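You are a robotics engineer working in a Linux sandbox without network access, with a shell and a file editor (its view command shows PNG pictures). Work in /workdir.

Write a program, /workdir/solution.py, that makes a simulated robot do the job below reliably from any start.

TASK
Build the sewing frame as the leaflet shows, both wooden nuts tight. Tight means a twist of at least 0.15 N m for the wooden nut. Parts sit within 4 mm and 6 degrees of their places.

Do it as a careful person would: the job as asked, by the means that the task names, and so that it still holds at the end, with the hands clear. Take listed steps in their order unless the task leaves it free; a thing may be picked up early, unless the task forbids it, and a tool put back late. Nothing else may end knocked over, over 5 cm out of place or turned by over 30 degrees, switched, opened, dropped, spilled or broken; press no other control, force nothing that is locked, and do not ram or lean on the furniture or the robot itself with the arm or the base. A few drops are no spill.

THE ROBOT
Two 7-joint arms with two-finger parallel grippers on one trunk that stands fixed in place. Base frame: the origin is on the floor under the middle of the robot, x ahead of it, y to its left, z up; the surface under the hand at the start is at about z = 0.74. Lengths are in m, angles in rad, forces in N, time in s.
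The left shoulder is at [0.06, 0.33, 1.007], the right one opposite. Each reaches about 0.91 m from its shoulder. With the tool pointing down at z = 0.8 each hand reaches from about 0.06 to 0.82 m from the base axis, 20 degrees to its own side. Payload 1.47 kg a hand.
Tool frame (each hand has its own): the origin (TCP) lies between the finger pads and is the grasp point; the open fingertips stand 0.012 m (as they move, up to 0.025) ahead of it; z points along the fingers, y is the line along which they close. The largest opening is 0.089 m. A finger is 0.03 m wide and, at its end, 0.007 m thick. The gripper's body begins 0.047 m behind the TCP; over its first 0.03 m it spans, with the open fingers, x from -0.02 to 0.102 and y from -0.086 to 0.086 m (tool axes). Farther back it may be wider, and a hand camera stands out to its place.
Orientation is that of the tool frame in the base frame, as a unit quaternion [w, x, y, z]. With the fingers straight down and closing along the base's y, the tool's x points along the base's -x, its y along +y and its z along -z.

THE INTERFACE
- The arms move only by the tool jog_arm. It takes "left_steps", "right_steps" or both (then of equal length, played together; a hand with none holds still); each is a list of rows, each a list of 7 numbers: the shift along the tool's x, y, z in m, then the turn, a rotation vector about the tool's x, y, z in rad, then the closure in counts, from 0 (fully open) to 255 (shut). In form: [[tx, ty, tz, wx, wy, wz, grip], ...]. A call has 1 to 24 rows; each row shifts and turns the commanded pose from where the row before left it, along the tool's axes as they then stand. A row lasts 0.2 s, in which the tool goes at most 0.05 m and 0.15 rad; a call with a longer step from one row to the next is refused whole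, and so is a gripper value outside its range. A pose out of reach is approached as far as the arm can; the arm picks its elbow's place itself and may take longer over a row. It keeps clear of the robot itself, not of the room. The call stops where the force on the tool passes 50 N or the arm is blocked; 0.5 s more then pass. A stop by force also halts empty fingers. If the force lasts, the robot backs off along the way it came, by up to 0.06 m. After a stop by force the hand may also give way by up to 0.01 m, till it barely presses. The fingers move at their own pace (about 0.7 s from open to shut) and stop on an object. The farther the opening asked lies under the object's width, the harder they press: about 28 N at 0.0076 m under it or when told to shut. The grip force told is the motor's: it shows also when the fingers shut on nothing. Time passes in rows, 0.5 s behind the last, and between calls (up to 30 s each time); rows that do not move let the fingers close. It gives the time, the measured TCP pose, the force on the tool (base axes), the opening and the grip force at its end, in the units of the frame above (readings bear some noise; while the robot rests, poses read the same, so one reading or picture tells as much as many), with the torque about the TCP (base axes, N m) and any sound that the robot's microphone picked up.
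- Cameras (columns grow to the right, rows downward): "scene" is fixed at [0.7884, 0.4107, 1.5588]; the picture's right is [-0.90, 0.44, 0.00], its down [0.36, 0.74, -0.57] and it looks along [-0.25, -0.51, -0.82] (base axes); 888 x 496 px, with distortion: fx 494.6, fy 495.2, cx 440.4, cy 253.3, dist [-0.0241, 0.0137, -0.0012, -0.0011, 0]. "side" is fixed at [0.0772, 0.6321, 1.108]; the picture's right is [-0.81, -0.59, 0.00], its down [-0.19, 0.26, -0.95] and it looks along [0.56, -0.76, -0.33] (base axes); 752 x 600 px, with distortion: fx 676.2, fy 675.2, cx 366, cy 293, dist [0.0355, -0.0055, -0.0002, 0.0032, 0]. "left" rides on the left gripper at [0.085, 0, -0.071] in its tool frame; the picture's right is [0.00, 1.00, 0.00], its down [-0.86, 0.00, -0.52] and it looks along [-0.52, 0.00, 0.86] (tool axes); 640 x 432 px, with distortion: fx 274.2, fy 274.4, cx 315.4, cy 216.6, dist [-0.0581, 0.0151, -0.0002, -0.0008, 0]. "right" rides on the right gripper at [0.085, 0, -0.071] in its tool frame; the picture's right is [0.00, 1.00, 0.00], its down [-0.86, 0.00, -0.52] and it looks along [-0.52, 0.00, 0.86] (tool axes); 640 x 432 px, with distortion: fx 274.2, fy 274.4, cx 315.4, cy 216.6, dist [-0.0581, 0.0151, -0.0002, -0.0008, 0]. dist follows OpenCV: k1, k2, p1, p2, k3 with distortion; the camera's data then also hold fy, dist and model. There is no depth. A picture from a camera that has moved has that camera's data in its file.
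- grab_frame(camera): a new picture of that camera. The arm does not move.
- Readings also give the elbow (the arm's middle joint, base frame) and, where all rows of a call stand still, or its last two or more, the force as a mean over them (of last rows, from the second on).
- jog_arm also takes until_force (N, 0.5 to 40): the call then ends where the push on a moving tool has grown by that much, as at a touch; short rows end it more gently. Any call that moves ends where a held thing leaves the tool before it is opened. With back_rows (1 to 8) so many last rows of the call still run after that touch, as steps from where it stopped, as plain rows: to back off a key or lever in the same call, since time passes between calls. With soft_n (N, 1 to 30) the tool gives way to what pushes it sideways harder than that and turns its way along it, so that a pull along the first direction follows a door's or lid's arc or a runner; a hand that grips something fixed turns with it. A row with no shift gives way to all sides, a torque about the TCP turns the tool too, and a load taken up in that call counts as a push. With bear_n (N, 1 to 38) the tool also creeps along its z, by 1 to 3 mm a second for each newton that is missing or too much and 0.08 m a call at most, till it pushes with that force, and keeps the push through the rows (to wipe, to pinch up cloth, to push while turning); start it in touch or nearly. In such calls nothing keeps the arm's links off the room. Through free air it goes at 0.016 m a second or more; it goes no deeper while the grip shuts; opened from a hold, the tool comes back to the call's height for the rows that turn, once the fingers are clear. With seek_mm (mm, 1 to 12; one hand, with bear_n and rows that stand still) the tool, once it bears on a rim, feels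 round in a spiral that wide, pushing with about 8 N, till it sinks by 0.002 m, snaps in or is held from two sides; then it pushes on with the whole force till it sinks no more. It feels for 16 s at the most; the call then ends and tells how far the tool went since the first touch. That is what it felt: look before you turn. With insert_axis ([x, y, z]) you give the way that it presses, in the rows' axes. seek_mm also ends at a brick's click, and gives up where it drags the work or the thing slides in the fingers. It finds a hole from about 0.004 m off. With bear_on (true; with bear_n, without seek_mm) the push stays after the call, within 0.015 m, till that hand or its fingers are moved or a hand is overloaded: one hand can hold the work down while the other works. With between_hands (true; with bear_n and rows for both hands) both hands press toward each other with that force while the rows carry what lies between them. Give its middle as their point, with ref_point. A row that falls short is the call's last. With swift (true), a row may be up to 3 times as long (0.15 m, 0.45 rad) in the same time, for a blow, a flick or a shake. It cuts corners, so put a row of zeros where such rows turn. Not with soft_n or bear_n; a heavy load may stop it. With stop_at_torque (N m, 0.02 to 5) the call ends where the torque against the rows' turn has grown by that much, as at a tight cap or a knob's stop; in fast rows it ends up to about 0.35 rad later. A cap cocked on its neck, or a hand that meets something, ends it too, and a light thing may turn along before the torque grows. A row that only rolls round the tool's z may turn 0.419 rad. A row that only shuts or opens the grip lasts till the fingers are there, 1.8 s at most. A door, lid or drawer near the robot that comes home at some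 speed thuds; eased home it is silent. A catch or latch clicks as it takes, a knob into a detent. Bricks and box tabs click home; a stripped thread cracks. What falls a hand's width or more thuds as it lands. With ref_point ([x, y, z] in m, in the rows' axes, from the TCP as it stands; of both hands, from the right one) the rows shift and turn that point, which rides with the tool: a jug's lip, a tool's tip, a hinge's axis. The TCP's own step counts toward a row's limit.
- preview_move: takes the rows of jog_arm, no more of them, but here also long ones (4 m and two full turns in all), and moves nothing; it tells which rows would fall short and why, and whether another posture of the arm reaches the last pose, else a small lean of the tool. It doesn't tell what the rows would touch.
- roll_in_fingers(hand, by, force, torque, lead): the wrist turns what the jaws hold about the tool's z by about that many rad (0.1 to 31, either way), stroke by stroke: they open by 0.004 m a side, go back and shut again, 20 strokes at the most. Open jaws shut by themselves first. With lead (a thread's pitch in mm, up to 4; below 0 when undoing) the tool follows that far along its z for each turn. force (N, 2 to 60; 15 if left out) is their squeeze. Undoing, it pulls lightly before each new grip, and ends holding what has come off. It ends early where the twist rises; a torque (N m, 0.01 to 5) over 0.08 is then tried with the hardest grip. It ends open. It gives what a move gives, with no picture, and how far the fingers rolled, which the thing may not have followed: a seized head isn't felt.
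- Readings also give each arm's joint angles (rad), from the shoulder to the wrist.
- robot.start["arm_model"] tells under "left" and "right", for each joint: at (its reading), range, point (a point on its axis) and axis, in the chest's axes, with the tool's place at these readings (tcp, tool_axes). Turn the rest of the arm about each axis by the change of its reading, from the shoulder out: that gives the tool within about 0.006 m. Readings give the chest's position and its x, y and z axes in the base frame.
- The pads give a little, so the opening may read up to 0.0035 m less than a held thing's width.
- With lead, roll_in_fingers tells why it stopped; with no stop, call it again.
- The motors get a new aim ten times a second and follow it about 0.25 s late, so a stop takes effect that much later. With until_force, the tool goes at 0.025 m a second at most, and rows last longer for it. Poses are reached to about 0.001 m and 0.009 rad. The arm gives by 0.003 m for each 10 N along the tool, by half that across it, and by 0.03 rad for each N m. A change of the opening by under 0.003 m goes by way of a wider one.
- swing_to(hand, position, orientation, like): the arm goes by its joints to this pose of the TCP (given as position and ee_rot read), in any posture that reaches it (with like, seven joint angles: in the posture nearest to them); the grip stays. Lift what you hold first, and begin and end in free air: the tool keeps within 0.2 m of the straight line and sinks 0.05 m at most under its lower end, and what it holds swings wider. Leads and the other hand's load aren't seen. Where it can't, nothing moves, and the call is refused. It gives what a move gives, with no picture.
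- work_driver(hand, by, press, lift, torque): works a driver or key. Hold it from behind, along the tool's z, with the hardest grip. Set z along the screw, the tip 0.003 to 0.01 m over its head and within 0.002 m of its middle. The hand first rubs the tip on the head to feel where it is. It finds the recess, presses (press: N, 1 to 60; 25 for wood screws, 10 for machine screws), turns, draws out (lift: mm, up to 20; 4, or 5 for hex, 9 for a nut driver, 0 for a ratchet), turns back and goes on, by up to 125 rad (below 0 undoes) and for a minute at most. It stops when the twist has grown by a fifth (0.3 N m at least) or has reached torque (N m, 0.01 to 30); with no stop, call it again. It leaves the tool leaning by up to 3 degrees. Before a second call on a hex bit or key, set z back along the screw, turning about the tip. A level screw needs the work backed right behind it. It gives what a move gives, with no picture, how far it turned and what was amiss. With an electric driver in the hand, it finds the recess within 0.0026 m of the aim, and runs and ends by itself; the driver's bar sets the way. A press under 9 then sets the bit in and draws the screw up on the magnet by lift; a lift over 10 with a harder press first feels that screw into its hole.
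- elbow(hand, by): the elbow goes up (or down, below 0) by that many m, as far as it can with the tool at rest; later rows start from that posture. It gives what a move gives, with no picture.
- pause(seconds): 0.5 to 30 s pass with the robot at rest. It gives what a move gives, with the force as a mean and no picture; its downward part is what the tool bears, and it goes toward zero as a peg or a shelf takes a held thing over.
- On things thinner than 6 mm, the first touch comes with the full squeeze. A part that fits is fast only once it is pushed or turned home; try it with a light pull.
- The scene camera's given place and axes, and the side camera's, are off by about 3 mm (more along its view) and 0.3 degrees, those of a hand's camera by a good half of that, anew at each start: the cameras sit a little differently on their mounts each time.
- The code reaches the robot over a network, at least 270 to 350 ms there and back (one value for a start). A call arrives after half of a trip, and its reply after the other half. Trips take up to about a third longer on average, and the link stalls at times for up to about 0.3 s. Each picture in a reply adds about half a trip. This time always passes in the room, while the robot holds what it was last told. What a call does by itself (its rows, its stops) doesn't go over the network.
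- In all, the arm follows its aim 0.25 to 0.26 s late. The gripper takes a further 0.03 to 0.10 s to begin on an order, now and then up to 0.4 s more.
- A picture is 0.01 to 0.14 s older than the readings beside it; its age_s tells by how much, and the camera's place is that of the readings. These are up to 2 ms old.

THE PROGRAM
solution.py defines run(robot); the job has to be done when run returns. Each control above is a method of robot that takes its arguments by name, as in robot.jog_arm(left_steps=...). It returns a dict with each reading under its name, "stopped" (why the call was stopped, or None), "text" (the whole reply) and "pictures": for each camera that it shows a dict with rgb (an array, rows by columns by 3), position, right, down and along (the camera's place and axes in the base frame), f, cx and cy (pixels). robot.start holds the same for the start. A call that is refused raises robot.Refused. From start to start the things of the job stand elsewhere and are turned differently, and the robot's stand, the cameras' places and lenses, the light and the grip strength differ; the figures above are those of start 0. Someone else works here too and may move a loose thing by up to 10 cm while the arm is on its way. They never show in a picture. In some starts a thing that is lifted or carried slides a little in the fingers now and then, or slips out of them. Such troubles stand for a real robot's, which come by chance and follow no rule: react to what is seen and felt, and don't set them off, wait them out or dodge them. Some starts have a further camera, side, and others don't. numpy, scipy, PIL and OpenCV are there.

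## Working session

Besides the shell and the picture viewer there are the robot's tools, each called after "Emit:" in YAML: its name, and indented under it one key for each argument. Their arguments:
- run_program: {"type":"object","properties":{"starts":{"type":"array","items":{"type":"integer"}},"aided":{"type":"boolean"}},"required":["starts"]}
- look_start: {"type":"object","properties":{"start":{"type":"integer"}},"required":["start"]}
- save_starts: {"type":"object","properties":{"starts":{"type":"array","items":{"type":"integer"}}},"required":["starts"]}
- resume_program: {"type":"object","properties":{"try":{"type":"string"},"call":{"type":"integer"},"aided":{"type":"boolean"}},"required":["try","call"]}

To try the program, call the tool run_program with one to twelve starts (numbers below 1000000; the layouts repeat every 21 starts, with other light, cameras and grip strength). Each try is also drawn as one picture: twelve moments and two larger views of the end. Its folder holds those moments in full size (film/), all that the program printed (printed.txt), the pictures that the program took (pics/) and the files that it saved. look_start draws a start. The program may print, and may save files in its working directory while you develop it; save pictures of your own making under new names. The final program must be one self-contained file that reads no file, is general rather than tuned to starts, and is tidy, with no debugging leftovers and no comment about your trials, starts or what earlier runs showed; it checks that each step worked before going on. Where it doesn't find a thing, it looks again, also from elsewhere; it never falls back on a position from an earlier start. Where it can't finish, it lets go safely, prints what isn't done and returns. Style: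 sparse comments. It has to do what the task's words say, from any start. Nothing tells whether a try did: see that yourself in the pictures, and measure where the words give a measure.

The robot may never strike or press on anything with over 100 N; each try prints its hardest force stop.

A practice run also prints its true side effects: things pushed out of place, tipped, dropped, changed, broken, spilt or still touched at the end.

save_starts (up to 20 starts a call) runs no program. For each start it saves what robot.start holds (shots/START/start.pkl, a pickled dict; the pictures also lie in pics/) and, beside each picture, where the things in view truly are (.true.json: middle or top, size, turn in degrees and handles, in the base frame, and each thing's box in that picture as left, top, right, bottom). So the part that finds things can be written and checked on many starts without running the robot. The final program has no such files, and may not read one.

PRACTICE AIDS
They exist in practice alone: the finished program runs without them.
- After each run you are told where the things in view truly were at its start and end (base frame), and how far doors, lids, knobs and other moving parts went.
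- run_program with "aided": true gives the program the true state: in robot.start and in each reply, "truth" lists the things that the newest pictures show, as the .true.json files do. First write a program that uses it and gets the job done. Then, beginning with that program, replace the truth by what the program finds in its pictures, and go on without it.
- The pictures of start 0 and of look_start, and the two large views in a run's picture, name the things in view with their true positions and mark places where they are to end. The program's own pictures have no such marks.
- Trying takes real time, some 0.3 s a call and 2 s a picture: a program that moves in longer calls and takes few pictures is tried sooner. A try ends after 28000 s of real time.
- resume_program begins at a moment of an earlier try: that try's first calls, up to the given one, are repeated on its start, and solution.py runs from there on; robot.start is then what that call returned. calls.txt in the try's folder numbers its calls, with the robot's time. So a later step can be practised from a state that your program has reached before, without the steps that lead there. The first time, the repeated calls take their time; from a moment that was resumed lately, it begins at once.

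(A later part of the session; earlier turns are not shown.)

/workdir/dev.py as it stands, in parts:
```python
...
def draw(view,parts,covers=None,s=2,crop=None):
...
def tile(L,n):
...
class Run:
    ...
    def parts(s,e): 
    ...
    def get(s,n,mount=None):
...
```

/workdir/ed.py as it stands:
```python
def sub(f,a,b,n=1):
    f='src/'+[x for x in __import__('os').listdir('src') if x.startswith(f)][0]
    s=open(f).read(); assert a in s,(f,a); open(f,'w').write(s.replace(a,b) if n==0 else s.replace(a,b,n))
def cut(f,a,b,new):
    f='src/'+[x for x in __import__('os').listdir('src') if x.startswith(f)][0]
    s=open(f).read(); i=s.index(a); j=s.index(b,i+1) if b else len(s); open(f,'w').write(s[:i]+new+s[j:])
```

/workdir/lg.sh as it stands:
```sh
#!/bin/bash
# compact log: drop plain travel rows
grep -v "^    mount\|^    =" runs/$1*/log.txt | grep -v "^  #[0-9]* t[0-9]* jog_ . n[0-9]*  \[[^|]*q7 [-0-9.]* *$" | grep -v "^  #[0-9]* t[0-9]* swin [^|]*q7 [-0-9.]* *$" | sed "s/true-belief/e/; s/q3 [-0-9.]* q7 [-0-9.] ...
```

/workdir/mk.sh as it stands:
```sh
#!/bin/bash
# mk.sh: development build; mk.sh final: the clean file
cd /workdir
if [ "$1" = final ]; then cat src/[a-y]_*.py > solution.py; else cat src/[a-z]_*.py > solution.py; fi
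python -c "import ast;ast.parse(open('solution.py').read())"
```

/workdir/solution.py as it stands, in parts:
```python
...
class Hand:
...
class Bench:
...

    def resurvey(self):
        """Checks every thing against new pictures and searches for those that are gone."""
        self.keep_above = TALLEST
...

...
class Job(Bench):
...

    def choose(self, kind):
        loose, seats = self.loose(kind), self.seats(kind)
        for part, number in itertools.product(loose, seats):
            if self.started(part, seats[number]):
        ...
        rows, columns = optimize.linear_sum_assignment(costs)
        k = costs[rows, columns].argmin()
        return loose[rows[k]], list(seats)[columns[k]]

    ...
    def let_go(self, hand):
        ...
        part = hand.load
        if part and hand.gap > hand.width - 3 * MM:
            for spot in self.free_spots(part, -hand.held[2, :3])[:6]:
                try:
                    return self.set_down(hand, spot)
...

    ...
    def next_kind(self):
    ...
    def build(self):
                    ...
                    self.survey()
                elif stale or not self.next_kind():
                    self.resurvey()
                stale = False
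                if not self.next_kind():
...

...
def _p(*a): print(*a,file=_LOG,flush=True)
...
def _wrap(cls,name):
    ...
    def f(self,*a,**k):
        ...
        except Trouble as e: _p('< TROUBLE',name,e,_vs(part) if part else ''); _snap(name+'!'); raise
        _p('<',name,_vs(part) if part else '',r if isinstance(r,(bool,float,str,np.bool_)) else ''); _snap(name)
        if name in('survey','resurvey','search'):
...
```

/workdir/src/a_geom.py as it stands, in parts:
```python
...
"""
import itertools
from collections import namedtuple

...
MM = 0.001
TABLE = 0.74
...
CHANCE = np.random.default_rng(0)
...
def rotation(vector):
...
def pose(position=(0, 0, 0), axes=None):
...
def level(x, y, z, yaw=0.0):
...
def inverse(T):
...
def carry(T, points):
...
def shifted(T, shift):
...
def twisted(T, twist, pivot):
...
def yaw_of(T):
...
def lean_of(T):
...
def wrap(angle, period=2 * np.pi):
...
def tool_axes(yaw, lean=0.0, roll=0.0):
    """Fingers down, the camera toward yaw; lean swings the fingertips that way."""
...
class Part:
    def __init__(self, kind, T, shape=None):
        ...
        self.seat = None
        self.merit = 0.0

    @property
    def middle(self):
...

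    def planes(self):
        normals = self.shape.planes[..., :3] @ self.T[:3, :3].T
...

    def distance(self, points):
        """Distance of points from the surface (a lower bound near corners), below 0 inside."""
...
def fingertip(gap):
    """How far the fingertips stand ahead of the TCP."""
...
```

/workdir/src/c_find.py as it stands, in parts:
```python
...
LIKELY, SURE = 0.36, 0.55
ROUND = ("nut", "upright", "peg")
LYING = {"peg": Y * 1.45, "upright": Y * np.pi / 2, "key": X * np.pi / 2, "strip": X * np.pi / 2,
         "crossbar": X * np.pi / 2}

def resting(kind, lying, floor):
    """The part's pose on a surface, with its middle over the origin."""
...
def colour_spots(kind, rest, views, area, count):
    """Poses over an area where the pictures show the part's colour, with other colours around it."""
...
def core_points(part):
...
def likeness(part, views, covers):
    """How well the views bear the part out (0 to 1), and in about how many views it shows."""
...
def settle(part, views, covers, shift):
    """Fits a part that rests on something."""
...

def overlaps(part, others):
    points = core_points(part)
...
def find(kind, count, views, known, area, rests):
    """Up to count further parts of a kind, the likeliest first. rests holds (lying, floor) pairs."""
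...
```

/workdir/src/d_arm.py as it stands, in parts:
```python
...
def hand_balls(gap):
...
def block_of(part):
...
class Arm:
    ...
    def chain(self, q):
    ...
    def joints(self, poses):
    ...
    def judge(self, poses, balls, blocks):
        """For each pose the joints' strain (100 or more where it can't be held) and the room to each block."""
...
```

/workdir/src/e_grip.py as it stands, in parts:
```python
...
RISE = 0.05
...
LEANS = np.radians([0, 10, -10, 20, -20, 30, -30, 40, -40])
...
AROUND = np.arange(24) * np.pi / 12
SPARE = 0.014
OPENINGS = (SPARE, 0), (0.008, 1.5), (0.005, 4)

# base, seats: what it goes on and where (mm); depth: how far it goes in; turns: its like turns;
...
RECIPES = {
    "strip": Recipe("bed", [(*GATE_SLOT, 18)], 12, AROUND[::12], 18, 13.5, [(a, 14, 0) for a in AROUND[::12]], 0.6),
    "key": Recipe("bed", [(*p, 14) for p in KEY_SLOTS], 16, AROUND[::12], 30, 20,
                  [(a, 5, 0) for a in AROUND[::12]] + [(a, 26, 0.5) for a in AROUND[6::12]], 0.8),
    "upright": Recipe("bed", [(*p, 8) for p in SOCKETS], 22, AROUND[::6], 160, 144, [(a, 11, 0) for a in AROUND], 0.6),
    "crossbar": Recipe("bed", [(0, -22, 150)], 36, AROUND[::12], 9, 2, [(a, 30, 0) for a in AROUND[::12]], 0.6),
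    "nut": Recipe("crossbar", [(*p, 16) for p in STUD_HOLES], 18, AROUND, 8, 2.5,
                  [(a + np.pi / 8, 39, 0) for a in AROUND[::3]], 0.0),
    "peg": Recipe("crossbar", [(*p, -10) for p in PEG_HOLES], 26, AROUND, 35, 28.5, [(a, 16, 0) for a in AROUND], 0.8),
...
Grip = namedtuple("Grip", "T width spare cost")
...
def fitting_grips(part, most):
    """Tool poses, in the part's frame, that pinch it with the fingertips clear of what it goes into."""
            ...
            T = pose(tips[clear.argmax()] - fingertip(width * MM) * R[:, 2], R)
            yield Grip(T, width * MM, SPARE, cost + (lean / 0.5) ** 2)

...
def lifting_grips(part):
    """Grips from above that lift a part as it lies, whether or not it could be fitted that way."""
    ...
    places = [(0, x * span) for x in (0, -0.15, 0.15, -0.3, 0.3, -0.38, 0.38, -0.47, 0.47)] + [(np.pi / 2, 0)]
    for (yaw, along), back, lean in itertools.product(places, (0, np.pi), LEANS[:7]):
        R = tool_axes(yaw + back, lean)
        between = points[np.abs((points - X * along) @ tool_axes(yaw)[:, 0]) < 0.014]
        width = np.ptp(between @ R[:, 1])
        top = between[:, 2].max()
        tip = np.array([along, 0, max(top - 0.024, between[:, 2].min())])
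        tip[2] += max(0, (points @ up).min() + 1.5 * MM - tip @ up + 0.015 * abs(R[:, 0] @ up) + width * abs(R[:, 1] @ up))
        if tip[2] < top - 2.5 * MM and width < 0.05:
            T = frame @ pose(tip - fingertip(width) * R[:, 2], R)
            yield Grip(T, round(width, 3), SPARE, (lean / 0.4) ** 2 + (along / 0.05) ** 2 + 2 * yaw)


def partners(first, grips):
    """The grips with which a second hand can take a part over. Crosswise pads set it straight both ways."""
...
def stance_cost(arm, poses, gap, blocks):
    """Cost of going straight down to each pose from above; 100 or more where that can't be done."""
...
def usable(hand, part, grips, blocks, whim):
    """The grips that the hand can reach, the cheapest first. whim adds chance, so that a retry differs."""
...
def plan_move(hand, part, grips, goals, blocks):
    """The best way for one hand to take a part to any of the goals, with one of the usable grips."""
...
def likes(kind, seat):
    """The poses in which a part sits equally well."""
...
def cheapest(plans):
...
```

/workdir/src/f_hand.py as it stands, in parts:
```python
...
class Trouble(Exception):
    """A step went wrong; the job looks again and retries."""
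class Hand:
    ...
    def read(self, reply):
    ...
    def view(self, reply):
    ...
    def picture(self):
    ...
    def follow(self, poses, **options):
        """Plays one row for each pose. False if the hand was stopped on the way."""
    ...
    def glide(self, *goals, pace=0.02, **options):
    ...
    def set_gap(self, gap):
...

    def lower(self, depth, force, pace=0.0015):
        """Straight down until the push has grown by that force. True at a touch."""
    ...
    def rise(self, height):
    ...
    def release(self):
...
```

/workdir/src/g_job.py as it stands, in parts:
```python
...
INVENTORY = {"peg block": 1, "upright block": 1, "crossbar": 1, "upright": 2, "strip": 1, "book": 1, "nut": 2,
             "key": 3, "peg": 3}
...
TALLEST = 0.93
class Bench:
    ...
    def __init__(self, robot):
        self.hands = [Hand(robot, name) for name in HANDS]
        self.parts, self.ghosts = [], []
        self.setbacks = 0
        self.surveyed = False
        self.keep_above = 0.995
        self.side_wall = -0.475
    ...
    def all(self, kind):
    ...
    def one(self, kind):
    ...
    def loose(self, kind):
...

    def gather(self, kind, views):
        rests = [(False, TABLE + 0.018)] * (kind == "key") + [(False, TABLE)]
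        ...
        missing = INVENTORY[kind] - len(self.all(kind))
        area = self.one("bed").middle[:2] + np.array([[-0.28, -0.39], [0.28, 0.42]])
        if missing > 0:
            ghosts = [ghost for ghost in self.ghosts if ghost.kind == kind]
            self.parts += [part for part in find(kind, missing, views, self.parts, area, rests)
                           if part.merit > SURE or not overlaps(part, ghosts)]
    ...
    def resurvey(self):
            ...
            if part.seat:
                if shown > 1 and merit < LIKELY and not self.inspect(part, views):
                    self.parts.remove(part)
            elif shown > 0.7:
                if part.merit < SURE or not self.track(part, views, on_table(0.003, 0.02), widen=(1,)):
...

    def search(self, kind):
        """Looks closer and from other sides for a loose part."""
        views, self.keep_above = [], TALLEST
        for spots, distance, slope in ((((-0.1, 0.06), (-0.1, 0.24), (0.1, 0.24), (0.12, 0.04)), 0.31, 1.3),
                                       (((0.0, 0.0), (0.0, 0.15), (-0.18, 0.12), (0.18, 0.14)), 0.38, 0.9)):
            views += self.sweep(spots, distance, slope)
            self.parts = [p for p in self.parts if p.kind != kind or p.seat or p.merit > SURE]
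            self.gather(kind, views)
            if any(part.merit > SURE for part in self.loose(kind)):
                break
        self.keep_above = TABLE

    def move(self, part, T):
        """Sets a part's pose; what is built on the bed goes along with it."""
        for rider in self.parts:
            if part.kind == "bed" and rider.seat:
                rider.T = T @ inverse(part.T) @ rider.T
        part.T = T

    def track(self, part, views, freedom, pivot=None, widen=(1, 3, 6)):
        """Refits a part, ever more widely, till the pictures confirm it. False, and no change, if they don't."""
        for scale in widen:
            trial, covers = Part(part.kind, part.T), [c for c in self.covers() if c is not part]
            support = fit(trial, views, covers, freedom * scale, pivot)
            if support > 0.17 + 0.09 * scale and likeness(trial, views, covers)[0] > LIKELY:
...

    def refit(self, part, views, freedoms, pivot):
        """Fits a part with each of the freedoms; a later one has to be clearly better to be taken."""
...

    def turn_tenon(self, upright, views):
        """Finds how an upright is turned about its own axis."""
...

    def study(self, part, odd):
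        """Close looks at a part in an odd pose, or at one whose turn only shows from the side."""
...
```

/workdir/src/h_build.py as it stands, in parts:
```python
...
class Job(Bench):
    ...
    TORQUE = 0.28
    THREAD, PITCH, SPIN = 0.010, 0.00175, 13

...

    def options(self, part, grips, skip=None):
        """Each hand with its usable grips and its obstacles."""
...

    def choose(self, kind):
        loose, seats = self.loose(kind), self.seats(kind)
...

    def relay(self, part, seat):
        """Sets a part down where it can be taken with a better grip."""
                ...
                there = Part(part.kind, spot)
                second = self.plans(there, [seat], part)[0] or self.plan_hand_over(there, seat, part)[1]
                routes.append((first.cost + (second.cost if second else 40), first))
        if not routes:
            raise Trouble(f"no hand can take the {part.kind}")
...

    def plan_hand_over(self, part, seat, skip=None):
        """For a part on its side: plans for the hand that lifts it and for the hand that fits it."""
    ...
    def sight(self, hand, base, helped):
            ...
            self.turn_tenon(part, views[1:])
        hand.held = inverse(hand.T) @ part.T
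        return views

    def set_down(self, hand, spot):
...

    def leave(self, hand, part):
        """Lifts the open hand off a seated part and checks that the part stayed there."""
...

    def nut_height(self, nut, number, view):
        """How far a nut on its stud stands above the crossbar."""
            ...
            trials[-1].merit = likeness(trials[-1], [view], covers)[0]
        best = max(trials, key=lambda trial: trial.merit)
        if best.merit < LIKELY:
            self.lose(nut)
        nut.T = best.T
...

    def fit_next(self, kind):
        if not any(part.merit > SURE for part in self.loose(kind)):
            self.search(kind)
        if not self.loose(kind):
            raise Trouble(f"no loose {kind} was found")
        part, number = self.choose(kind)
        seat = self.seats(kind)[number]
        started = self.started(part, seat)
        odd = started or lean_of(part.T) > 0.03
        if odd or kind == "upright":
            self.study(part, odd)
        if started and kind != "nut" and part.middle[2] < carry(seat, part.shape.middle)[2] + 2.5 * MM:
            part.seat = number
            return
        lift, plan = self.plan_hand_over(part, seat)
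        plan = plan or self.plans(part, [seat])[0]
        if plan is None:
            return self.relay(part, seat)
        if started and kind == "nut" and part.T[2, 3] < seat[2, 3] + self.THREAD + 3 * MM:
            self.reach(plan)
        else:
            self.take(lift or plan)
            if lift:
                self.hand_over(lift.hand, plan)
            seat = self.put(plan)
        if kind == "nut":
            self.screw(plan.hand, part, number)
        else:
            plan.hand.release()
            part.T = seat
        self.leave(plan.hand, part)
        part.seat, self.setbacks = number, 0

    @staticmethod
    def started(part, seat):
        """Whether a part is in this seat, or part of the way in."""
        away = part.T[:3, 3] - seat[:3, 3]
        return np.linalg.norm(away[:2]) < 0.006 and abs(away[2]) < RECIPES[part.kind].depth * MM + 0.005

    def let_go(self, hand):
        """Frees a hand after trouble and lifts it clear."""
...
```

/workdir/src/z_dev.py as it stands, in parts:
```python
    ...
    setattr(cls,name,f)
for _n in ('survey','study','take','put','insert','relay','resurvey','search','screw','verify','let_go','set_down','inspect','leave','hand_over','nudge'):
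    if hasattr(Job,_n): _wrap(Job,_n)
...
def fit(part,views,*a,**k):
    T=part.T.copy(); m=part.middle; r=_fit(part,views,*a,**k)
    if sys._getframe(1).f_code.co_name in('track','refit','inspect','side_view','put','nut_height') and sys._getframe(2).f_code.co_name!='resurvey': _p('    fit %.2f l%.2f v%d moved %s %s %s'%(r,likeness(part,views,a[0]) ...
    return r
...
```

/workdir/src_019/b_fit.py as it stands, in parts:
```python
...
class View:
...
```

```bash
cd /workdir && cat > t17.py <<'E'
from t16 import *
J,r=job_from('020_start3',lambda r:[e for e in r.ev if e['tag']=='relay'][2])
nut=J.loose('nut')[0]; seat=list(J.seats('nut').values())[0]; print(nut.middle,seat[:3,3])
g=list(fitting_grips(nut,0))[0]
for h in J.hands:
    poses=likes('nut',seat)@g.T; B=J.blocks(h,nut,True)
    print(h.name,h.arm.span,stance_cost(h.arm,poses,0.053,B).min())
    for dz in(0,0.025,0.05):
        P=poses.copy(); P[:,2,3]+=dz; s,room=h.arm.judge(P,hand_balls(.053),B); k=s.argmin(); q=h.arm.joints(P)[0]
        print('  ',dz,s[k].round(2),room.min(1).max().round(3),np.linalg.norm(h.arm.chain(q)[2][k,5]-h.arm.shoulder).round(4),q[k].round(2))
sp=J.free_spots(nut,Z)
for T in sp: print(T[:2,3].round(2),[show(plan_move(h,nut,G,likes('nut',T),B)) for h,G,B in J.options(nut,fitting_grips(nut,1))],show(J.plans(Part('nut',T),[seat],nut)[0]))
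print(J.hands[0].arm.limits.T)
E
export OMP_NUM_THREADS=1 OPENBLAS_NUM_THREADS=1; python t17.py; grep -c . t9.py t11.py; ls v/*.pkl | wc -l
```

```text
[0.57009188 0.1817827  0.747     ] [ 0.69474188 -0.01262443  0.906     ]
left 0.6488038611712205 214.18952932451506
   0 152.25 0.008 0.6399 [ 0.49  0.95  0.    0.73  0.    1.43 -1.48]
   0.025 181.84 0.016 0.6409 [ 0.49  0.93  0.    0.71  0.    1.49 -1.48]
   0.05 212.57 0.035 0.6433 [ 0.49  0.92  0.    0.66  0.    1.55 -1.48]
right 0.6488892797159209 178.4692384812008
   0 127.44 0.008 0.6472 [ 0.46  1.21  0.    0.25  0.    1.68 -1.49]
   0.025 176.22 0.016 0.6487 [ 0.46  1.07  0.    0.44  0.    1.63 -1.49]
   0.05 175.58 0.035 0.6429 [ 0.46  0.91  0.    0.67  0.    1.55 -1.49]
[0.57 0.1 ] ['left c0.3 w39+14', 'right c0.4 w39+14'] None
[ 0.55 -0.12] ['left c0.6 w39+14', 'right c0.7 w39+14'] None
[ 0.55 -0.04] ['left c0.5 w39+14', 'right c0.6 w39+14'] None
[0.57 0.02] ['left c0.4 w39+14', 'right c0.5 w39+14'] None
[0.57 0.18] ['left c0.2 w39+14', 'right c0.3 w39+14'] None
[ 0.59 -0.18] ['left c2.0 w39+14', 'right c1.5 w39+14'] None
[0.63 0.06] ['left c1.5 w39+14', 'right c1.5 w39+14'] None
[0.63 0.12] ['left c0.6 w39+14', 'right c0.9 w39+14'] None
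[ 0.61 -0.26] ['left c6.0 w39+14', 'right c5.5 w39+14'] None
[ 0.61 -0.1 ] ['left c2.6 w39+14', 'right c3.6 w39+14'] None
[ 0.81 -0.08] [None, None] None
[[-3.05433 -2.02458 -3.05433 -0.05236 -3.05433 -1.65806 -3.05433]
 [ 3.05433  2.05949  3.05433  3.15905  3.05433  3.10669  3.05433]]
t9.py:25
t11.py:21
21
```

```bash
cd /workdir
./lg.sh 020_start3 135 | grep -v "pic" | awk '/key slipped/{c++} c>=1' | sed -n '15,32p'; python - <<'E'
import glob,re,collections,numpy as np
D=collections.defaultdict(list)
for f in glob.glob('runs/019*/log.txt')+glob.glob('runs/020*/log.txt'):
    L=open(f).read().split('\n')
    for i,l in enumerate(L):
        if l.startswith('> inspect') and any(x.startswith('> leave') for x in L[i-5:i]):
            m=re.search(r'l(\d\.\d+) v(\d)',L[i+1]); D[l.split()[2].split('[')[0]].append(float(m[1]))
for k,v in D.items(): print(k,len(v),np.sort(v)[:8],np.median(v))
E
```

```text
    fit 0.18 l0.18 v1 moved [1.5 0.0 0.0] [0. 0. 0.] key e [-2.5 6.2 2.9] yaw -1.1 tilt 57/0.1
  #190 t482 r n7  5} [705.7 -76.5 819.4] F[0.7, 0.3, -0.4] w4.9  
  #191 t485 r n18  5} [706.1 -77.1 816.3] F[-0.5, 0.5, 0.7] w4.9   7 : touch
  #192 t487 r n8 {'bear_n': 8, 'soft_n': 1, 'insert_axis': [0.1707306771898166, -7.919449474906674e-09, 0.9853177334577443]} [706.2 -77
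  #194 t490 r n16  5} [704.6 -77.9 816.1] F[-0.6, -0.3, -0.3] w4.9   4 : touch
  #195 t492 r n8 {'bear_n': 8, 'soft_n': 1, 'insert_axis': [0.1775398072438675, 0.008707052712697283, 0.9840751008316735]} [705.7 -77.6
  #197 t495 r n16  5} [704.1 -78.2 816.0] F[-1.4, -0.3, 0.2] w5.2   4 : touch
  #198 t497 r n8 {'bear_n': 8, 'soft_n': 1, 'insert_axis': [0.18446991329500004, 0.007303263464579379, 0.9828110263075512]} [704.5 -77.
< insert key e [-0.1 5.8 2.2] yaw -0.3 tilt 58/1.2 False
    held key e [-1.5 5.6 2.2] yaw -0.3 tilt 58/1.3
    fit 0.30 l0.41 v2 moved [-0.5 0.4 0.7] [ 0.1 -0.1 -0. ] key e [-1.1 5.2 1.5] yaw -1.3 tilt 58/1.3
    fit 0.04 l0.45 v2 moved [-0.5 0.4 -8.7] [ 0.5 -0.1 -0. ] key e [-1.0 5.2 10.9] yaw -1.3 tilt 58/1.8
    fit 0.14 l0.52 v2 moved [-0.5 3.6 -13.3] [11.8 -0.  -0.1] key e [-1.0 2.0 15.6] yaw -1.2 tilt 58/13.0
< put key e [-1.0 2.0 15.6] yaw -1.2 tilt 58/13.0 
    fit 0.21 l0.82 v2 moved [-1.5 0.2 0.6] [0. 0. 0.] key e [0.2 -2.7 9.4] yaw -5.1 tilt 90/0.0
    fit 0.21 l0.86 v2 moved [-1.5 0.2 0.2] [0. 0. 0.] key e [0.2 -2.7 3.8] yaw -5.1 tilt 90/0.0
< inspect key e [-1.3 -2.5 10.0] yaw -5.1 tilt 90/0.0 True
> study upright[588.6 100.4 828.0] 
strip 10 [0.83 0.9  0.93 0.95 0.95 0.97 0.97 0.97] 0.96
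key 30 [0.64 0.68 0.76 0.77 0.79 0.82 0.82 0.83] 0.925
upright 20 [0.54 0.6  0.67 0.68 0.71 0.74 0.74 0.75] 0.76
crossbar 9 [0.49 0.62 0.65 0.7  0.72 0.75 0.77 0.77] 0.72
nut 17 [0.81 0.84 0.88 0.89 0.91 0.93 0.95 0.96] 0.97
peg 21 [0.62 0.63 0.7  0.74 0.79 0.82 0.82 0.82] 0.86
```

```bash
cd /workdir && python - <<'E'
import glob,re,collections,numpy as np
D=collections.defaultdict(list); H=collections.defaultdict(list); R=collections.defaultdict(list)
for f in glob.glob('runs/019*/log.txt')+glob.glob('runs/020*/log.txt')+glob.glob('runs/018*/log.txt'):
    L=open(f).read().split('\n')
    for i,l in enumerate(L):
        if l.startswith('> inspect') and any(x.startswith('> leave') for x in L[i-5:i]):
            m=re.search(r'fit (\d\.\d+) l(\d\.\d+) v(\d)',L[i+1]); D[l.split()[2].split('[')[0]].append(float(m[1]))
        if l.startswith('> put'):
            k=l.split()[2].split('[')[0]
            x=next((x for x in L[i:i+25] if x.startswith('    fit') and '] '+k in x),None)
            if x: m=re.search(r'fit (\d\.\d+) l(\d\.\d+) v(\d)',x); H[k].append((float(m[2]),float(m[1])))
        if l.startswith('> take'):
            k=l.split()[2].split('[')[0]
            x=next((x for x in L[i:i+12] if x.startswith('    fit') and '] '+k in x),None)
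            if x: m=re.search(r'fit (\d\.\d+) l(\d\.\d+) v(\d)',x); R[k].append((float(m[2]),float(m[1])))
for k,v in D.items(): print('seated support',k,len(v),np.sort(v)[:8],np.median(v))
for k,v in H.items(): print('held like',k,len(v),np.sort(np.array(v)[:,0])[:8],np.median(v,0))
for k,v in R.items(): print('reach like',k,len(v),np.sort(np.array(v)[:,0])[:6],np.sort(np.array(v)[:,1])[:6],np.median(v,0))
E
```

```text
seated support strip 14 [0.83 0.92 0.94 0.96 0.97 0.98 0.98 0.98] 0.98
seated support key 42 [0.21 0.56 0.66 0.74 0.74 0.75 0.78 0.8 ] 0.89
seated support upright 28 [0.54 0.57 0.58 0.59 0.6  0.61 0.62 0.62] 0.685
seated support crossbar 13 [0.69 0.75 0.76 0.76 0.77 0.8  0.81 0.83] 0.81
seated support nut 26 [0.76 0.79 0.9  0.91 0.91 0.94 0.94 0.96] 0.975
seated support peg 33 [0.59 0.76 0.79 0.79 0.81 0.81 0.82 0.85] 0.92
held like strip 15 [0.77 0.8  0.8  0.83 0.85 0.88 0.89 0.91] [0.91 0.98]
held like key 42 [0.18 0.27 0.28 0.31 0.34 0.39 0.4  0.44] [0.695 0.91 ]
held like upright 28 [0.49 0.56 0.59 0.6  0.62 0.63 0.64 0.64] [0.665 0.445]
held like crossbar 13 [0.09 0.32 0.36 0.62 0.64 0.73 0.76 0.79] [0.76 0.87]
held like nut 24 [0.04 0.08 0.09 0.1  0.12 0.15 0.19 0.2 ] [0.56 0.86]
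held like peg 33 [0.17 0.19 0.19 0.22 0.24 0.26 0.28 0.32] [0.44 0.82]
reach like strip 18 [0.88 0.89 0.95 0.99 0.99 0.99] [0.86 0.93 0.98 0.99 0.99 0.99] [1.   0.99]
reach like key 43 [0.47 0.59 0.6  0.64 0.72 0.73] [0.49 0.5  0.51 0.52 0.53 0.54] [0.86 0.8 ]
reach like upright 28 [0.62 0.63 0.64 0.66 0.67 0.68] [0.32 0.56 0.58 0.72 0.73 0.73] [0.735 0.78 ]
reach like crossbar 23 [0.6  0.79 0.9  0.92 0.95 0.95] [0.75 0.78 0.78 0.78 0.81 0.81] [0.96 0.92]
reach like nut 87 [0.45 0.46 0.79 0.87 0.9  0.96] [0.48 0.52 0.79 0.79 0.81 0.99] [0.99 0.99]
reach like peg 33 [0.56 0.57 0.57 0.62 0.64 0.65] [0.65 0.7  0.71 0.76 0.77 0.79] [0.78 0.85]
```

```bash
cd /workdir && python - <<'E'
from ed import *
# ---- any-attitude search
sub('c','def overlaps(part, others):','''def colour_volume(part, views, covers):
    """A function that tells how well the views agree on the part's colour at points around it."""
    reach = part.shape.size.max() / 2 + 0.025
    pitch = reach / 32
    corner = part.middle - reach
    points = corner + pitch * np.moveaxis(np.indices((65, 65, 65)), 0, -1)
    seen = [view.inside(view.project(points)) for view in views]
    volume = (sum(view.match(part.kind, points) * s for view, s in zip(views, seen)) / (sum(seen) + 0.2)) ** 2
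    for cover in covers:
        if cover.shape.holes:
            inside = (np.abs(carry(inverse(cover.T), points) - cover.shape.middle) < cover.shape.size / 2).all(-1)
            volume[inside] = 0.3 if part.kind != "crossbar" else -0.3
    volume[points[..., 2] < TABLE] = -1
    volume = ndimage.gaussian_filter(volume, 0.7)
    return lambda at: ndimage.map_coordinates(volume, np.moveaxis((at - corner) / pitch, -1, 0), order=1)


def tumble(part, views, covers):
    """Fits a part that may lie any way up: first into the volume of its colour, then to edges."""
    shape, volume = part.shape, colour_volume(part, views, covers)
    body = (CHANCE.random((600, 3)) - 0.5) * shape.size
    body = body[Part(part.kind, pose(-shape.middle)).distance(body) < 0][:100]
    turns = Rotation.random(4000, random_state=CHANCE).as_matrix()[None]
    middles = part.middle + CHANCE.normal(size=(1, 4000, 3)) * (0.005 + 0.05 * shape.size.max())
    for step in 0.8 ** np.arange(14):
        scores = volume(body @ turns.swapaxes(-1, -2) + middles[..., None, :]).mean(-1)
        best = (0, np.argsort(-scores[0])[:40]) if step == 1 else (np.arange(40), scores.argmax(1))
        noise = CHANCE.normal(size=(40, 30, 6)) * step * (np.arange(30) > 0)[:, None]
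        spin = 0.5 * np.minimum(1, 0.03 / (shape.size.sum() - shape.size))
        turns = turns[best][:, None] @ rotation((noise[..., 3:] * spin).reshape(-1, 3)).reshape(40, 30, 3, 3)
        middles = middles[best][:, None] + noise[..., :3] * 0.006
    trials = []
    for k in np.argsort(-scores[best]):
        trial = Part(part.kind, pose(middles[k, 0], turns[k, 0]) @ pose(-shape.middle))
        if len(trials) < 10 and all((other.distance(core_points(trial)) > 0).mean() > 0.05 for other in trials):
            trials.append(trial)
    trials += [Part(part.kind, twisted(t.T, np.r_[0, 0, 0, np.pi * t.T[:3, 0]], t.middle)) for t in trials[:4]]
    for trial in trials:
        for scale in (1, 0.5):
            freedom = moves([(axis, 0.005 * scale) for axis in np.eye(3)], zip(trial.T[:3, :3].T, spin * scale))
            fit(trial, views, covers, freedom)
            fit(trial, views, covers, freedom[::-1])
        trial.merit = likeness(trial, views, covers)[0] * (0.5 + 0.5 * volume(carry(trial.T, body + shape.middle)).mean())
    part.T = max(trials, key=lambda trial: trial.merit).T
    if part.kind in REVERSIBLE and part.T[2, 2] < 0:
        part.T = twisted(part.T, np.r_[0, 0, 0, np.pi * part.T[:3, 0]], part.middle)


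def overlaps(part, others):''')
sub('c','ROUND = ("nut", "upright", "peg")\n','ROUND = ("nut", "upright", "peg")\nREVERSIBLE = ("nut", "strip", "crossbar")\n')
E
cat > t18.py <<'E'
from dev import *
import time,sys
r=Run('020_start3')
e=[e for e in r.ev if e['tag']=='search'][0]; n=e['pics']
P=r.parts(e); k=[p for p in P if p.kind=='key' and not p.seat][0]
V=[r.get(i)[0] for i in range(n-21,n+1)]
V=[v for v in V if v.sees(k.middle[None],[]).all()]; V.sort(key=lambda v:np.linalg.norm(v.eye-k.middle)); V=V[:4]
print([np.linalg.norm(v.eye-k.middle).round(2) for v in V])
cov=[p for p in P if p is not k]; L=[]
for i in range(2):
    q=Part('key',k.T); t=time.time(); tumble(q,V,cov); print(q.middle.round(4),np.degrees(lean_of(q.T)),likeness(q,V,cov),time.time()-t)
L+=[draw(v,[q],cov,5,(q.middle,120)) for v in V]
cv2.imwrite('v/a.png',tile(L,4))
E
export OMP_NUM_THREADS=1 OPENBLAS_NUM_THREADS=1; python t18.py
```

```text
[np.float64(0.33), np.float64(0.34), np.float64(0.37), np.float64(0.39)]
[ 0.5746 -0.3403  0.7785] 57.27963331609505 (np.float64(0.8381597201112051), np.float64(2.4444444444444446)) 4.006031513214111
[ 0.5746 -0.3402  0.7785] 57.79677871704262 (np.float64(0.8411465064868106), np.float64(2.4444444444444446)) 3.9675896167755127
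```

View /workdir/v/a.png

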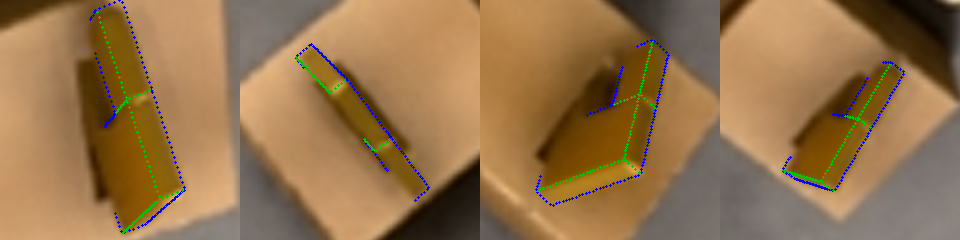

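```bash
cd /workdir && python - <<'E'
from ed import *
# ---- grips
sub('e','for a in AROUND[::3]], 0.0),','for a in AROUND[::3]], 0.4),')
sub('e','cost + (lean / 0.5) ** 2)','cost + (lean / 0.5) ** 2 + 8 * (part.kind == "nut" and lean != 0))')
cut('e','    for (yaw, along), back','def partners','''    for (yaw, along), back, lean in itertools.product(places, (0, np.pi), LEANS[:7]):
        R = tool_axes(yaw + back, lean)
        between = points[np.abs((points - X * along) @ tool_axes(yaw)[:, 0]) < 0.014]
        width, top, bottom = round(np.ptp(between @ R[:, 1]), 3), between[:, 2].max(), between[:, 2].min()
        ground = (points @ up).min() + 1.5 * MM + 0.015 * abs(R[:, 0] @ up) + (width / 2 + 0.012) * abs(R[:, 1] @ up)
        lowest = max(bottom, top - 0.024, (ground - along * up[0]) / up[2])
        round_body = part.kind in ("peg", "upright") and part.lying
        for height in np.arange(lowest, top - (0.6 * width if round_body else 2.5 * MM), 0.006)[:3 * int(width < 0.05)]:
            T = frame @ pose(np.array([along, 0, height]) - fingertip(width) * R[:, 2], R)
            yield Grip(T, width, SPARE, 12 * (1 + R[:, 2] @ up) + (along / 0.05) ** 2 + 2 * yaw + 300 * (height - lowest))


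''')
# ---- hand
sub('f','    def lower(self','''    def circle(self, pivot, angle, pace=0.13, lead=0.0, **options):
        count = int(abs(angle) / pace) + 1
        step = np.r_[Z * lead * angle / (2 * np.pi), Z * angle] / count
        return self.follow([twisted(self.aim, step * (k + 1), pivot) for k in range(count)], **options)

    def crank(self, pivot, by, torque, pace):
        """Like roll, for a hand that has to lean: quarter turns about the upright line through pivot."""
        heading, stroke, tight = yaw_of(self.aim), np.copysign(np.pi / 2, by), False
        for _ in range(round(by / stroke)):
            self.set_gap(NUT_WIDTH + SPARE)
            self.circle(pivot, wrap(heading + stroke / 2 - yaw_of(self.aim)))
            self.set_gap(0)
            if self.gap < 0.03:
                raise Trouble("the fingers lost the nut")
            tight = not self.circle(pivot, -stroke, pace, PITCH, stop_at_torque=0.7 * torque)
            if tight:
                self.aim = self.T
                break
        self.release()
        self.circle(pivot, np.pi / 4 * round(wrap(heading - yaw_of(self.aim)) / (np.pi / 4)))
        return tight

    def lower(self''')
sub('e','SPARE = 0.014\n','SPARE = 0.014\nNUT_WIDTH, PITCH = 0.039, 0.00175\n')
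# ---- bench
sub('g','''        self.parts, self.ghosts = [], []''','''        self.parts, self.ghosts = [], []''')
cut('g','    def search(self','    def move(self','''    def search(self, kind):
        """Looks closer and from other sides for the missing parts of a kind."""
        views = []
        for spots, distance, slope in ((((-0.1, 0.06), (-0.1, 0.24), (0.1, 0.24), (0.12, 0.04)), 0.31, 1.3),
                                       (((0.0, 0.0), (0.0, 0.15), (-0.18, 0.12), (0.18, 0.14)), 0.38, 0.9)):
            self.keep_above = TALLEST
            views += self.sweep(spots, distance, slope)
            self.gather(kind, views)
            self.keep_above = TABLE + 0.05
            spots = [colour_spots(kind, resting(kind, kind in LYING, TABLE + h), views, self.area(), 12) for h in (0, 0.03)]
            suspects = (Part(kind, T) for T in itertools.chain(*zip(*spots)))
            for suspect in itertools.islice((s for s in suspects if self.unexplained(s, views)), 3):
                if len(self.all(kind)) < INVENTORY[kind]:
                    (self.parts if self.study(suspect) else self.ghosts).append(suspect)
            self.keep_above = TABLE
            if len(self.all(kind)) == INVENTORY[kind]:
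                return

    def unexplained(self, suspect, views):
        points = core_points(suspect)
        colour = np.mean([view.match(suspect.kind, points) * view.sees(points, self.parts) for view in views])
        return colour > 0.08 and not overlaps(suspect, self.all(suspect.kind) + self.ghosts)

''')
sub('g','''        area = self.one("bed").middle[:2] + np.array([[-0.28, -0.39], [0.28, 0.42]])
''','')
sub('g','find(kind, missing, views, self.parts, area, rests)','find(kind, missing, views, self.parts, self.area(), rests)')
sub('g','    def gather(self','''    def area(self):
        return self.one("bed").middle[:2] + np.array([[-0.28, -0.39], [0.28, 0.42]])

    def gather(self''')
sub('g','''                if shown > 1 and merit < LIKELY and not self.inspect(part, views):
                    self.parts.remove(part)
''','''                if shown > 1 and merit < (0.2 if part.studied else LIKELY) and not self.inspect(part, views):
                    part.seat = None
''')
sub('a','        self.merit = 0.0\n','        self.merit = 0.0\n        self.studied = False\n')
cut('g','    def refit(self','    def turn_tenon','''    def judged(self, part, views, freedom, pivot=None):
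        """A refitted copy of a part; its merit is low if the edges disagree in any direction."""
        trial, covers = Part(part.kind, part.T), [c for c in self.covers() if c is not part]
        support = fit(trial, views, covers, freedom, pivot)
        trial.merit = likeness(trial, views, covers)[0] * min(1, support / (0.3 if part.kind == "upright" else 0.55))
        return trial

    def refit(self, part, views, freedoms, pivot=None):
        """Fits a part with each of the freedoms, then any way up; a later fit has to be clearly better."""
        best = Part(part.kind, part.T)
        best.merit = 0.15
        for freedom in freedoms:
            trial = self.judged(part, views, freedom, pivot)
            best = trial if trial.merit > best.merit + 0.06 else best
        if best.merit < SURE and len(views) > 1:
            start, part.T = part.T, tumble(part, views, [c for c in self.covers() if c is not part])
            trial, part.T = self.judged(part, views, on_table(MM)), start
            best = trial if trial.merit > max(best.merit + 0.12, 0.45) else best
        part.T = best.T
        return best.merit

    def inspect(self, part, views):
        """Whether a part sits at its believed pose, at the right height."""
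        start, merits = part.T, []
        for lift in (0, 0.006):
            part.T = shifted(start, Z * lift)
            merits.append(self.judged(part, views, moves([(Z, 1.5 * MM + lift / 4), (views[0].T[:3, 0], 2 * MM)])).merit)
        part.T = start
        return merits[0] > max(0.45, merits[1] - 0.08)

''')
cut('g','    def study(self',None,'''    def study(self, part):
        """Close looks from three sides at a part whose pose is in doubt. False if they don't find it."""
        views = []
        for slope in (1.2, 0.7, 0.7):
            views += filter(None, [self.look(self.hands, part.middle, 0.17 + part.shape.size.max() / 4, slope, views, part)])
        if not views:
            return False
        settle(part, views, self.parts, 0.008)
        part.merit = self.refit(part, views, [on_table(MM, 0.02), askew(part, 0.006)])
        part.studied = True
        return part.merit > LIKELY

    def check_tenon(self, upright):
        """An upright's turn only shows from the side."""
        views = list(filter(None, [self.look(self.hands, carry(upright.T, Z * 0.01), 0.2, 0.7, (), upright)]))
        if not self.track(upright, views, on_table(0.008), widen=(1,)):
            self.lose(upright)
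        self.turn_tenon(upright, views)
''')
sub('c','''    part.T = max(trials, key=lambda trial: trial.merit).T
    if part.kind in REVERSIBLE and part.T[2, 2] < 0:
        part.T = twisted(part.T, np.r_[0, 0, 0, np.pi * part.T[:3, 0]], part.middle)
''','''    best = max(trials, key=lambda trial: trial.merit)
    return (best.flipped() if part.kind in REVERSIBLE and best.T[2, 2] < 0 else best).T
''')
sub('c','[Part(part.kind, twisted(t.T, np.r_[0, 0, 0, np.pi * t.T[:3, 0]], t.middle)) for t in trials[:4]]','[trial.flipped() for trial in trials[:4]]')
sub('c','"""Fits a part that may lie any way up: first into the volume of its colour, then to edges."""','"""The pose of a part that may lie any way up, fitted into the volume of its colour and then to edges."""')
sub('a','    def planes(self):','''    def flipped(self):
        return Part(self.kind, twisted(self.T, np.r_[0, 0, 0, np.pi * self.T[:3, 0]], self.middle))

    def planes(self):''')
# ---- job
sub('h','THREAD, PITCH, SPIN = 0.010, 0.00175, 13','THREAD, SPIN = 0.010, 4 * np.pi')
cut('h','    def options(self','    def choose','''    def options(self, part, grips, skip=None, later=()):
        """Each hand with its usable grips and its obstacles, among them parts that will stand there later."""
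        grips, extra = list(grips), [block_of(p) for p in later]
        rooms = [(hand, self.blocks(hand, skip or part, True) + extra) for hand in self.hands]
        return [(hand, usable(hand, part, grips, blocks, self.setbacks), blocks) for hand, blocks in rooms]

    def plans(self, part, seats, skip=None, later=()):
        options = self.options(part, fitting_grips(part, RECIPES[part.kind].lean), skip, later)
        return [cheapest(plan_move(hand, part, grips, likes(part.kind, seat), blocks) for hand, grips, blocks in options)
                for seat in seats]

''')
sub('h','def relay(self, part, seat):','def relay(self, part, seat, later=()):')
sub('h','''                second = self.plans(there, [seat], part)[0] or self.plan_hand_over(there, seat, part)[1]
                routes.append((first.cost + (second.cost if second else 40), first))
''','''                second = self.plans(there, [seat], part, later)[0] or self.plan_hand_over(there, seat, part)[1]
                routes += [(first.cost + second.cost, first)] if second else []
''')
sub('h','    def plan_hand_over(self','''    def clear_ahead(self):
        """Fetches the small parts that would be out of reach behind the standing frame."""
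        self.cleared, crossbar = True, Part("crossbar", self.seats("crossbar")[1])
        frame = [crossbar] + [Part("upright", seat) for seat in self.seats("upright").values()]
        for part in self.loose("nut") + self.loose("peg"):
            options = self.options(part, lifting_grips(part) if part.lying else fitting_grips(part, 1), None, frame)
            if not any(grips and grips[0].cost < 16 for _, grips, _ in options):
                seats = [crossbar.T @ pose(np.array(at) * MM) for at in RECIPES[part.kind].seats]
                self.cleared = self.setbacks > 2
                return self.relay(part, min(seats, key=lambda seat: np.linalg.norm(seat - part.T)), frame)

    def plan_hand_over(self''')
sub('g','        self.surveyed = False\n','        self.surveyed = self.cleared = False\n')
cut('h','    def leave(self','    def nut_height','''    def screw(self, plan, number):
        """Runs a nut down its stud, from between the fingers, and tightens it."""
        hand, nut = plan.hand, plan.part
        stance = level(0, 0, 0, -yaw_of(plan.grip.T)) @ plan.grip.T
        stance[2, 3], hand.load = hand.T[2, 3] - nut.T[2, 3], None
        for _ in range(7):
            seat = self.seats("nut")[number]
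            height = max(nut.T[2, 3] - seat[2, 3], MM)
            hand.glide(level(*seat[:3, 3] + Z * height, yaw_of(hand.aim)) @ stance)
            turn = hand.roll
            if stance[2, 2] > -0.995:
                turn = functools.partial(hand.crank, seat[:3, 3], pace=0.066 if height > 0.005 else 0.022)
            if not turn(self.SPIN, self.TORQUE):
                nut.T = shifted(seat, Z * (height - self.SPIN / (2 * np.pi) * PITCH))
            elif self.nut_height(nut, number, hand.picture()) < 2.5 * MM:
                return
            else:
                turn(-4, self.TORQUE)
        raise Trouble("a nut won't tighten")

''')
sub('a','import itertools\n','import functools\nimport itertools\n')
cut('h','    def fit_next','    @staticmethod\n    def started','''    def fit_next(self, kind):
        if len(self.all(kind)) < INVENTORY[kind]:
            self.search(kind)
        if not self.loose(kind):
            raise Trouble(f"no loose {kind} was found")
        if kind == "upright" and not self.cleared:
            return self.clear_ahead()
        part, number = self.choose(kind)
        seat = self.seats(kind)[number]
        doubtful = self.setbacks or part.merit < SURE or lean_of(part.T) > 0.03 or self.started(part, seat)
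        if doubtful and not self.study(part):
            self.lose(part)
        if kind != "nut" and self.home(part, seat):
            part.seat = number
            return
        if kind == "upright" and not part.lying:
            self.check_tenon(part)
        lift, plan = self.plan_hand_over(part, seat)
        plan = plan or self.plans(part, [seat])[0]
        if plan is None:
            return self.relay(part, seat)
        if kind == "nut" and self.started(part, seat) and part.T[2, 3] < seat[2, 3] + self.THREAD + 3 * MM:
            self.reach(plan)
        else:
            self.take(lift or plan)
            if lift:
                self.hand_over(lift.hand, plan)
            seat = self.put(plan)
        if kind == "nut":
            self.screw(plan, number)
        else:
            plan.hand.release()
            part.T = seat
        plan.hand.rise(RISE)
        if not self.inspect(part, [hand.picture() for hand in self.hands if not hand.parked]):
            raise Trouble(f"the {kind} doesn't look seated")
        part.seat, self.setbacks = number, 0

    @staticmethod
    def home(part, seat):
        away = part.middle - carry(seat, part.shape.middle)
        return np.linalg.norm(away[:2]) < 3.5 * MM and abs(away[2]) < 2.5 * MM and lean_of(part.T) < 0.09

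''')
sub('h','''        hand.held = inverse(hand.T) @ part.T
        return views
''','''        before, hand.held = hand.held, inverse(hand.T) @ part.T
        if base and np.linalg.norm(hand.held[:3, 2] - before[:3, 2]) > 0.3:
            raise Trouble(f"the {part.kind} sits askew in the fingers")
        return views
''')
sub('z',"'inspect','leave',","'inspect','check_tenon','clear_ahead',")
sub('z',"in('track','refit','inspect',","in('track','judged','inspect',")
sub('z',"and sys._getframe(2).f_code.co_name!='resurvey'","and 'resurvey' not in (sys._getframe(2).f_code.co_name,sys._getframe(3).f_code.co_name)")
E
grep -n "def set_down" -A11 src/h_build.py; grep -n "def put" -A24 src/h_build.py | tail -9; export OMP_NUM_THREADS=1 OPENBLAS_NUM_THREADS=1; python t16.py | cut -c1-150 | grep "start4\|^r"; python t17.py | sed -n '10,12p'
```

```text
186:    def set_down(self, hand, spot):
187-        part = hand.load
188-        self.travel(hand, shifted(spot @ inverse(hand.held), Z * 0.034))
189-        self.sight(hand, None, True)
190-        hand.glide(shifted(spot @ inverse(hand.held), Z * 0.02))
191-        hand.lower(0.04, 3)
192-        hand.release()
193-        part.T = pose(np.r_[part.T[:2, 3], spot[2, 3]], spot[:3, :3])
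194-        hand.rise(RISE)
195-
196-    def put(self, plan):
197-        """Carries the load into its seat and returns that seat as last measured."""
212-            self.sight(hand, None, True)
213-            if carry(part.T, part.shape.solids[-1 if part.kind == "key" else 0][0])[:, 2].max() < seat[2, 3] + depth - 4 * MM:
214-                return seat
215-            hand.rise(seat[2, 3] + depth + 0.034 - part.T[2, 3])
216-        raise Trouble(f"the {part.kind} won't go in")
217-
218-    def insert(self, hand, seat, spread):
219-        """Lowers the load, in a few tries around the seat. True if it went all the way down."""
220-        part = hand.load
right c9.2 w30+5 0.08300209045410156
019_start4 strip 26 ['left c0.9 w14+14 M0.84', 'left c1.9 w14+14 M0.84', 'right c3.8 w14+14 M0.90', 'left c0.9 w14+14 M0.91', 'left c4.5 w14+14 M0.85'
019_start4 upright 12 ['left c1.1 w11+14 M0.86', 'left c0.9 w11+14 M0.86', 'left c1.2 w11+14 M0.86'] 1.4s
019_start4 key 26 ['left c0.8 w5+14 M0.90', 'left c0.4 w5+14 M0.90', None, 'left c0.8 w5+14 M0.90', 'left c1.5 w5+14 M0.90', None] 0.9s
019_start4 peg 26 ['right c0.5 w16+14 M0.91', 'left c0.5 w16+14 M0.84', 'left c0.7 w16+14 M0.84', 'left c0.3 w16+14 M0.84', 'left c0.7 w16+14 M0.84', 
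[0.57 0.1 ] ['left c0.3 w39+14', 'right c8.4 w39+14'] right c10.5 w39+14
[ 0.55 -0.12] ['left c0.6 w39+14', 'right c8.7 w39+14'] left c10.6 w39+14
[ 0.55 -0.04] ['left c0.5 w39+14', 'right c8.6 w39+14'] right c10.5 w39+14
```

```bash
cd /workdir && python - <<'E'
from ed import *
sub('h','if base and np.linalg.norm(hand.held[:3, 2]','if np.linalg.norm(hand.held[:3, 2]')
sub('h','''        if part and hand.gap > hand.width - 3 * MM:
            for spot''','''        if part and hand.gap > hand.width - 3 * MM:
            hand.rise(0.04)
            for spot''')
sub('g','[on_table(MM, 0.02), askew(part, 0.006)]','[on_table(MM, 0.01), askew(part, 0.006)]')
sub('h','''            part.seat = number
            return
''','''            part.seat, self.setbacks = number, 0
            return
''')
sub('g','def resurvey(self):\n        """Checks every thing against new pictures and searches for those that are gone."""','def resurvey(self, kinds):\n        """Checks the loose things, and the seated parts of these kinds, and looks for what is gone."""')
sub('g','if shown > 1 and merit < (0.2 if part.studied else LIKELY) and not self.inspect(part, views):\n                    part.seat = None',
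 'odd = part.kind in kinds and shown > 1 and merit < (0.2 if part.studied else LIKELY)\n                if odd and not self.inspect(part, views):\n                    part.seat = None')
sub('h','''                elif stale or not self.next_kind():
                    self.resurvey()
''','''                elif not self.next_kind():
                    self.resurvey(("strip", "key", "nut", "peg"))
                elif stale:
                    self.resurvey([self.next_kind()])
''')
sub('h','''        k = costs[rows, columns].argmin()
''','''        k = np.argsort(costs[rows, columns])[-1 if kind == "upright" else 0]
''')
sub('h','''    def choose(self, kind):
''','''    def choose(self, kind):
        """The next part and seat: the easiest, but of the uprights the harder one, while there is room."""
''')
sub('g','(self.parts if self.study(suspect) else self.ghosts).append(suspect)','(self.parts if self.study(suspect) > SURE else self.ghosts).append(suspect)')
sub('g','''        views = []
        for spots, distance''','''        views, self.ghosts = [], [ghost for ghost in self.ghosts if CHANCE.random() < 0.7]
        for spots, distance''')
sub('g','''doubt. False if they don't find it."""''','''doubt. Returns how well they bear it out."""''')
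sub('g','''        if not views:
            return False
''','''        if not views:
            return 0.0
''')
sub('g','        return part.merit > LIKELY\n','        return part.merit\n')
sub('h','if doubtful and not self.study(part):','if doubtful and self.study(part) < LIKELY:')
sub('z',"isinstance(r,(bool,float,str,np.bool_)) else ''","isinstance(r,(bool,str,np.bool_)) else '%.2f'%r if isinstance(r,float) else ''")
E
./mk.sh; cat >> solution.py <<'E'

_cr=Hand.crank
def _cr2(self,*a,**k):
    r=_cr(self,*a,**k); _p('< crank',r); return r
Hand.crank=_cr2
E
```

```text
(no output)
```

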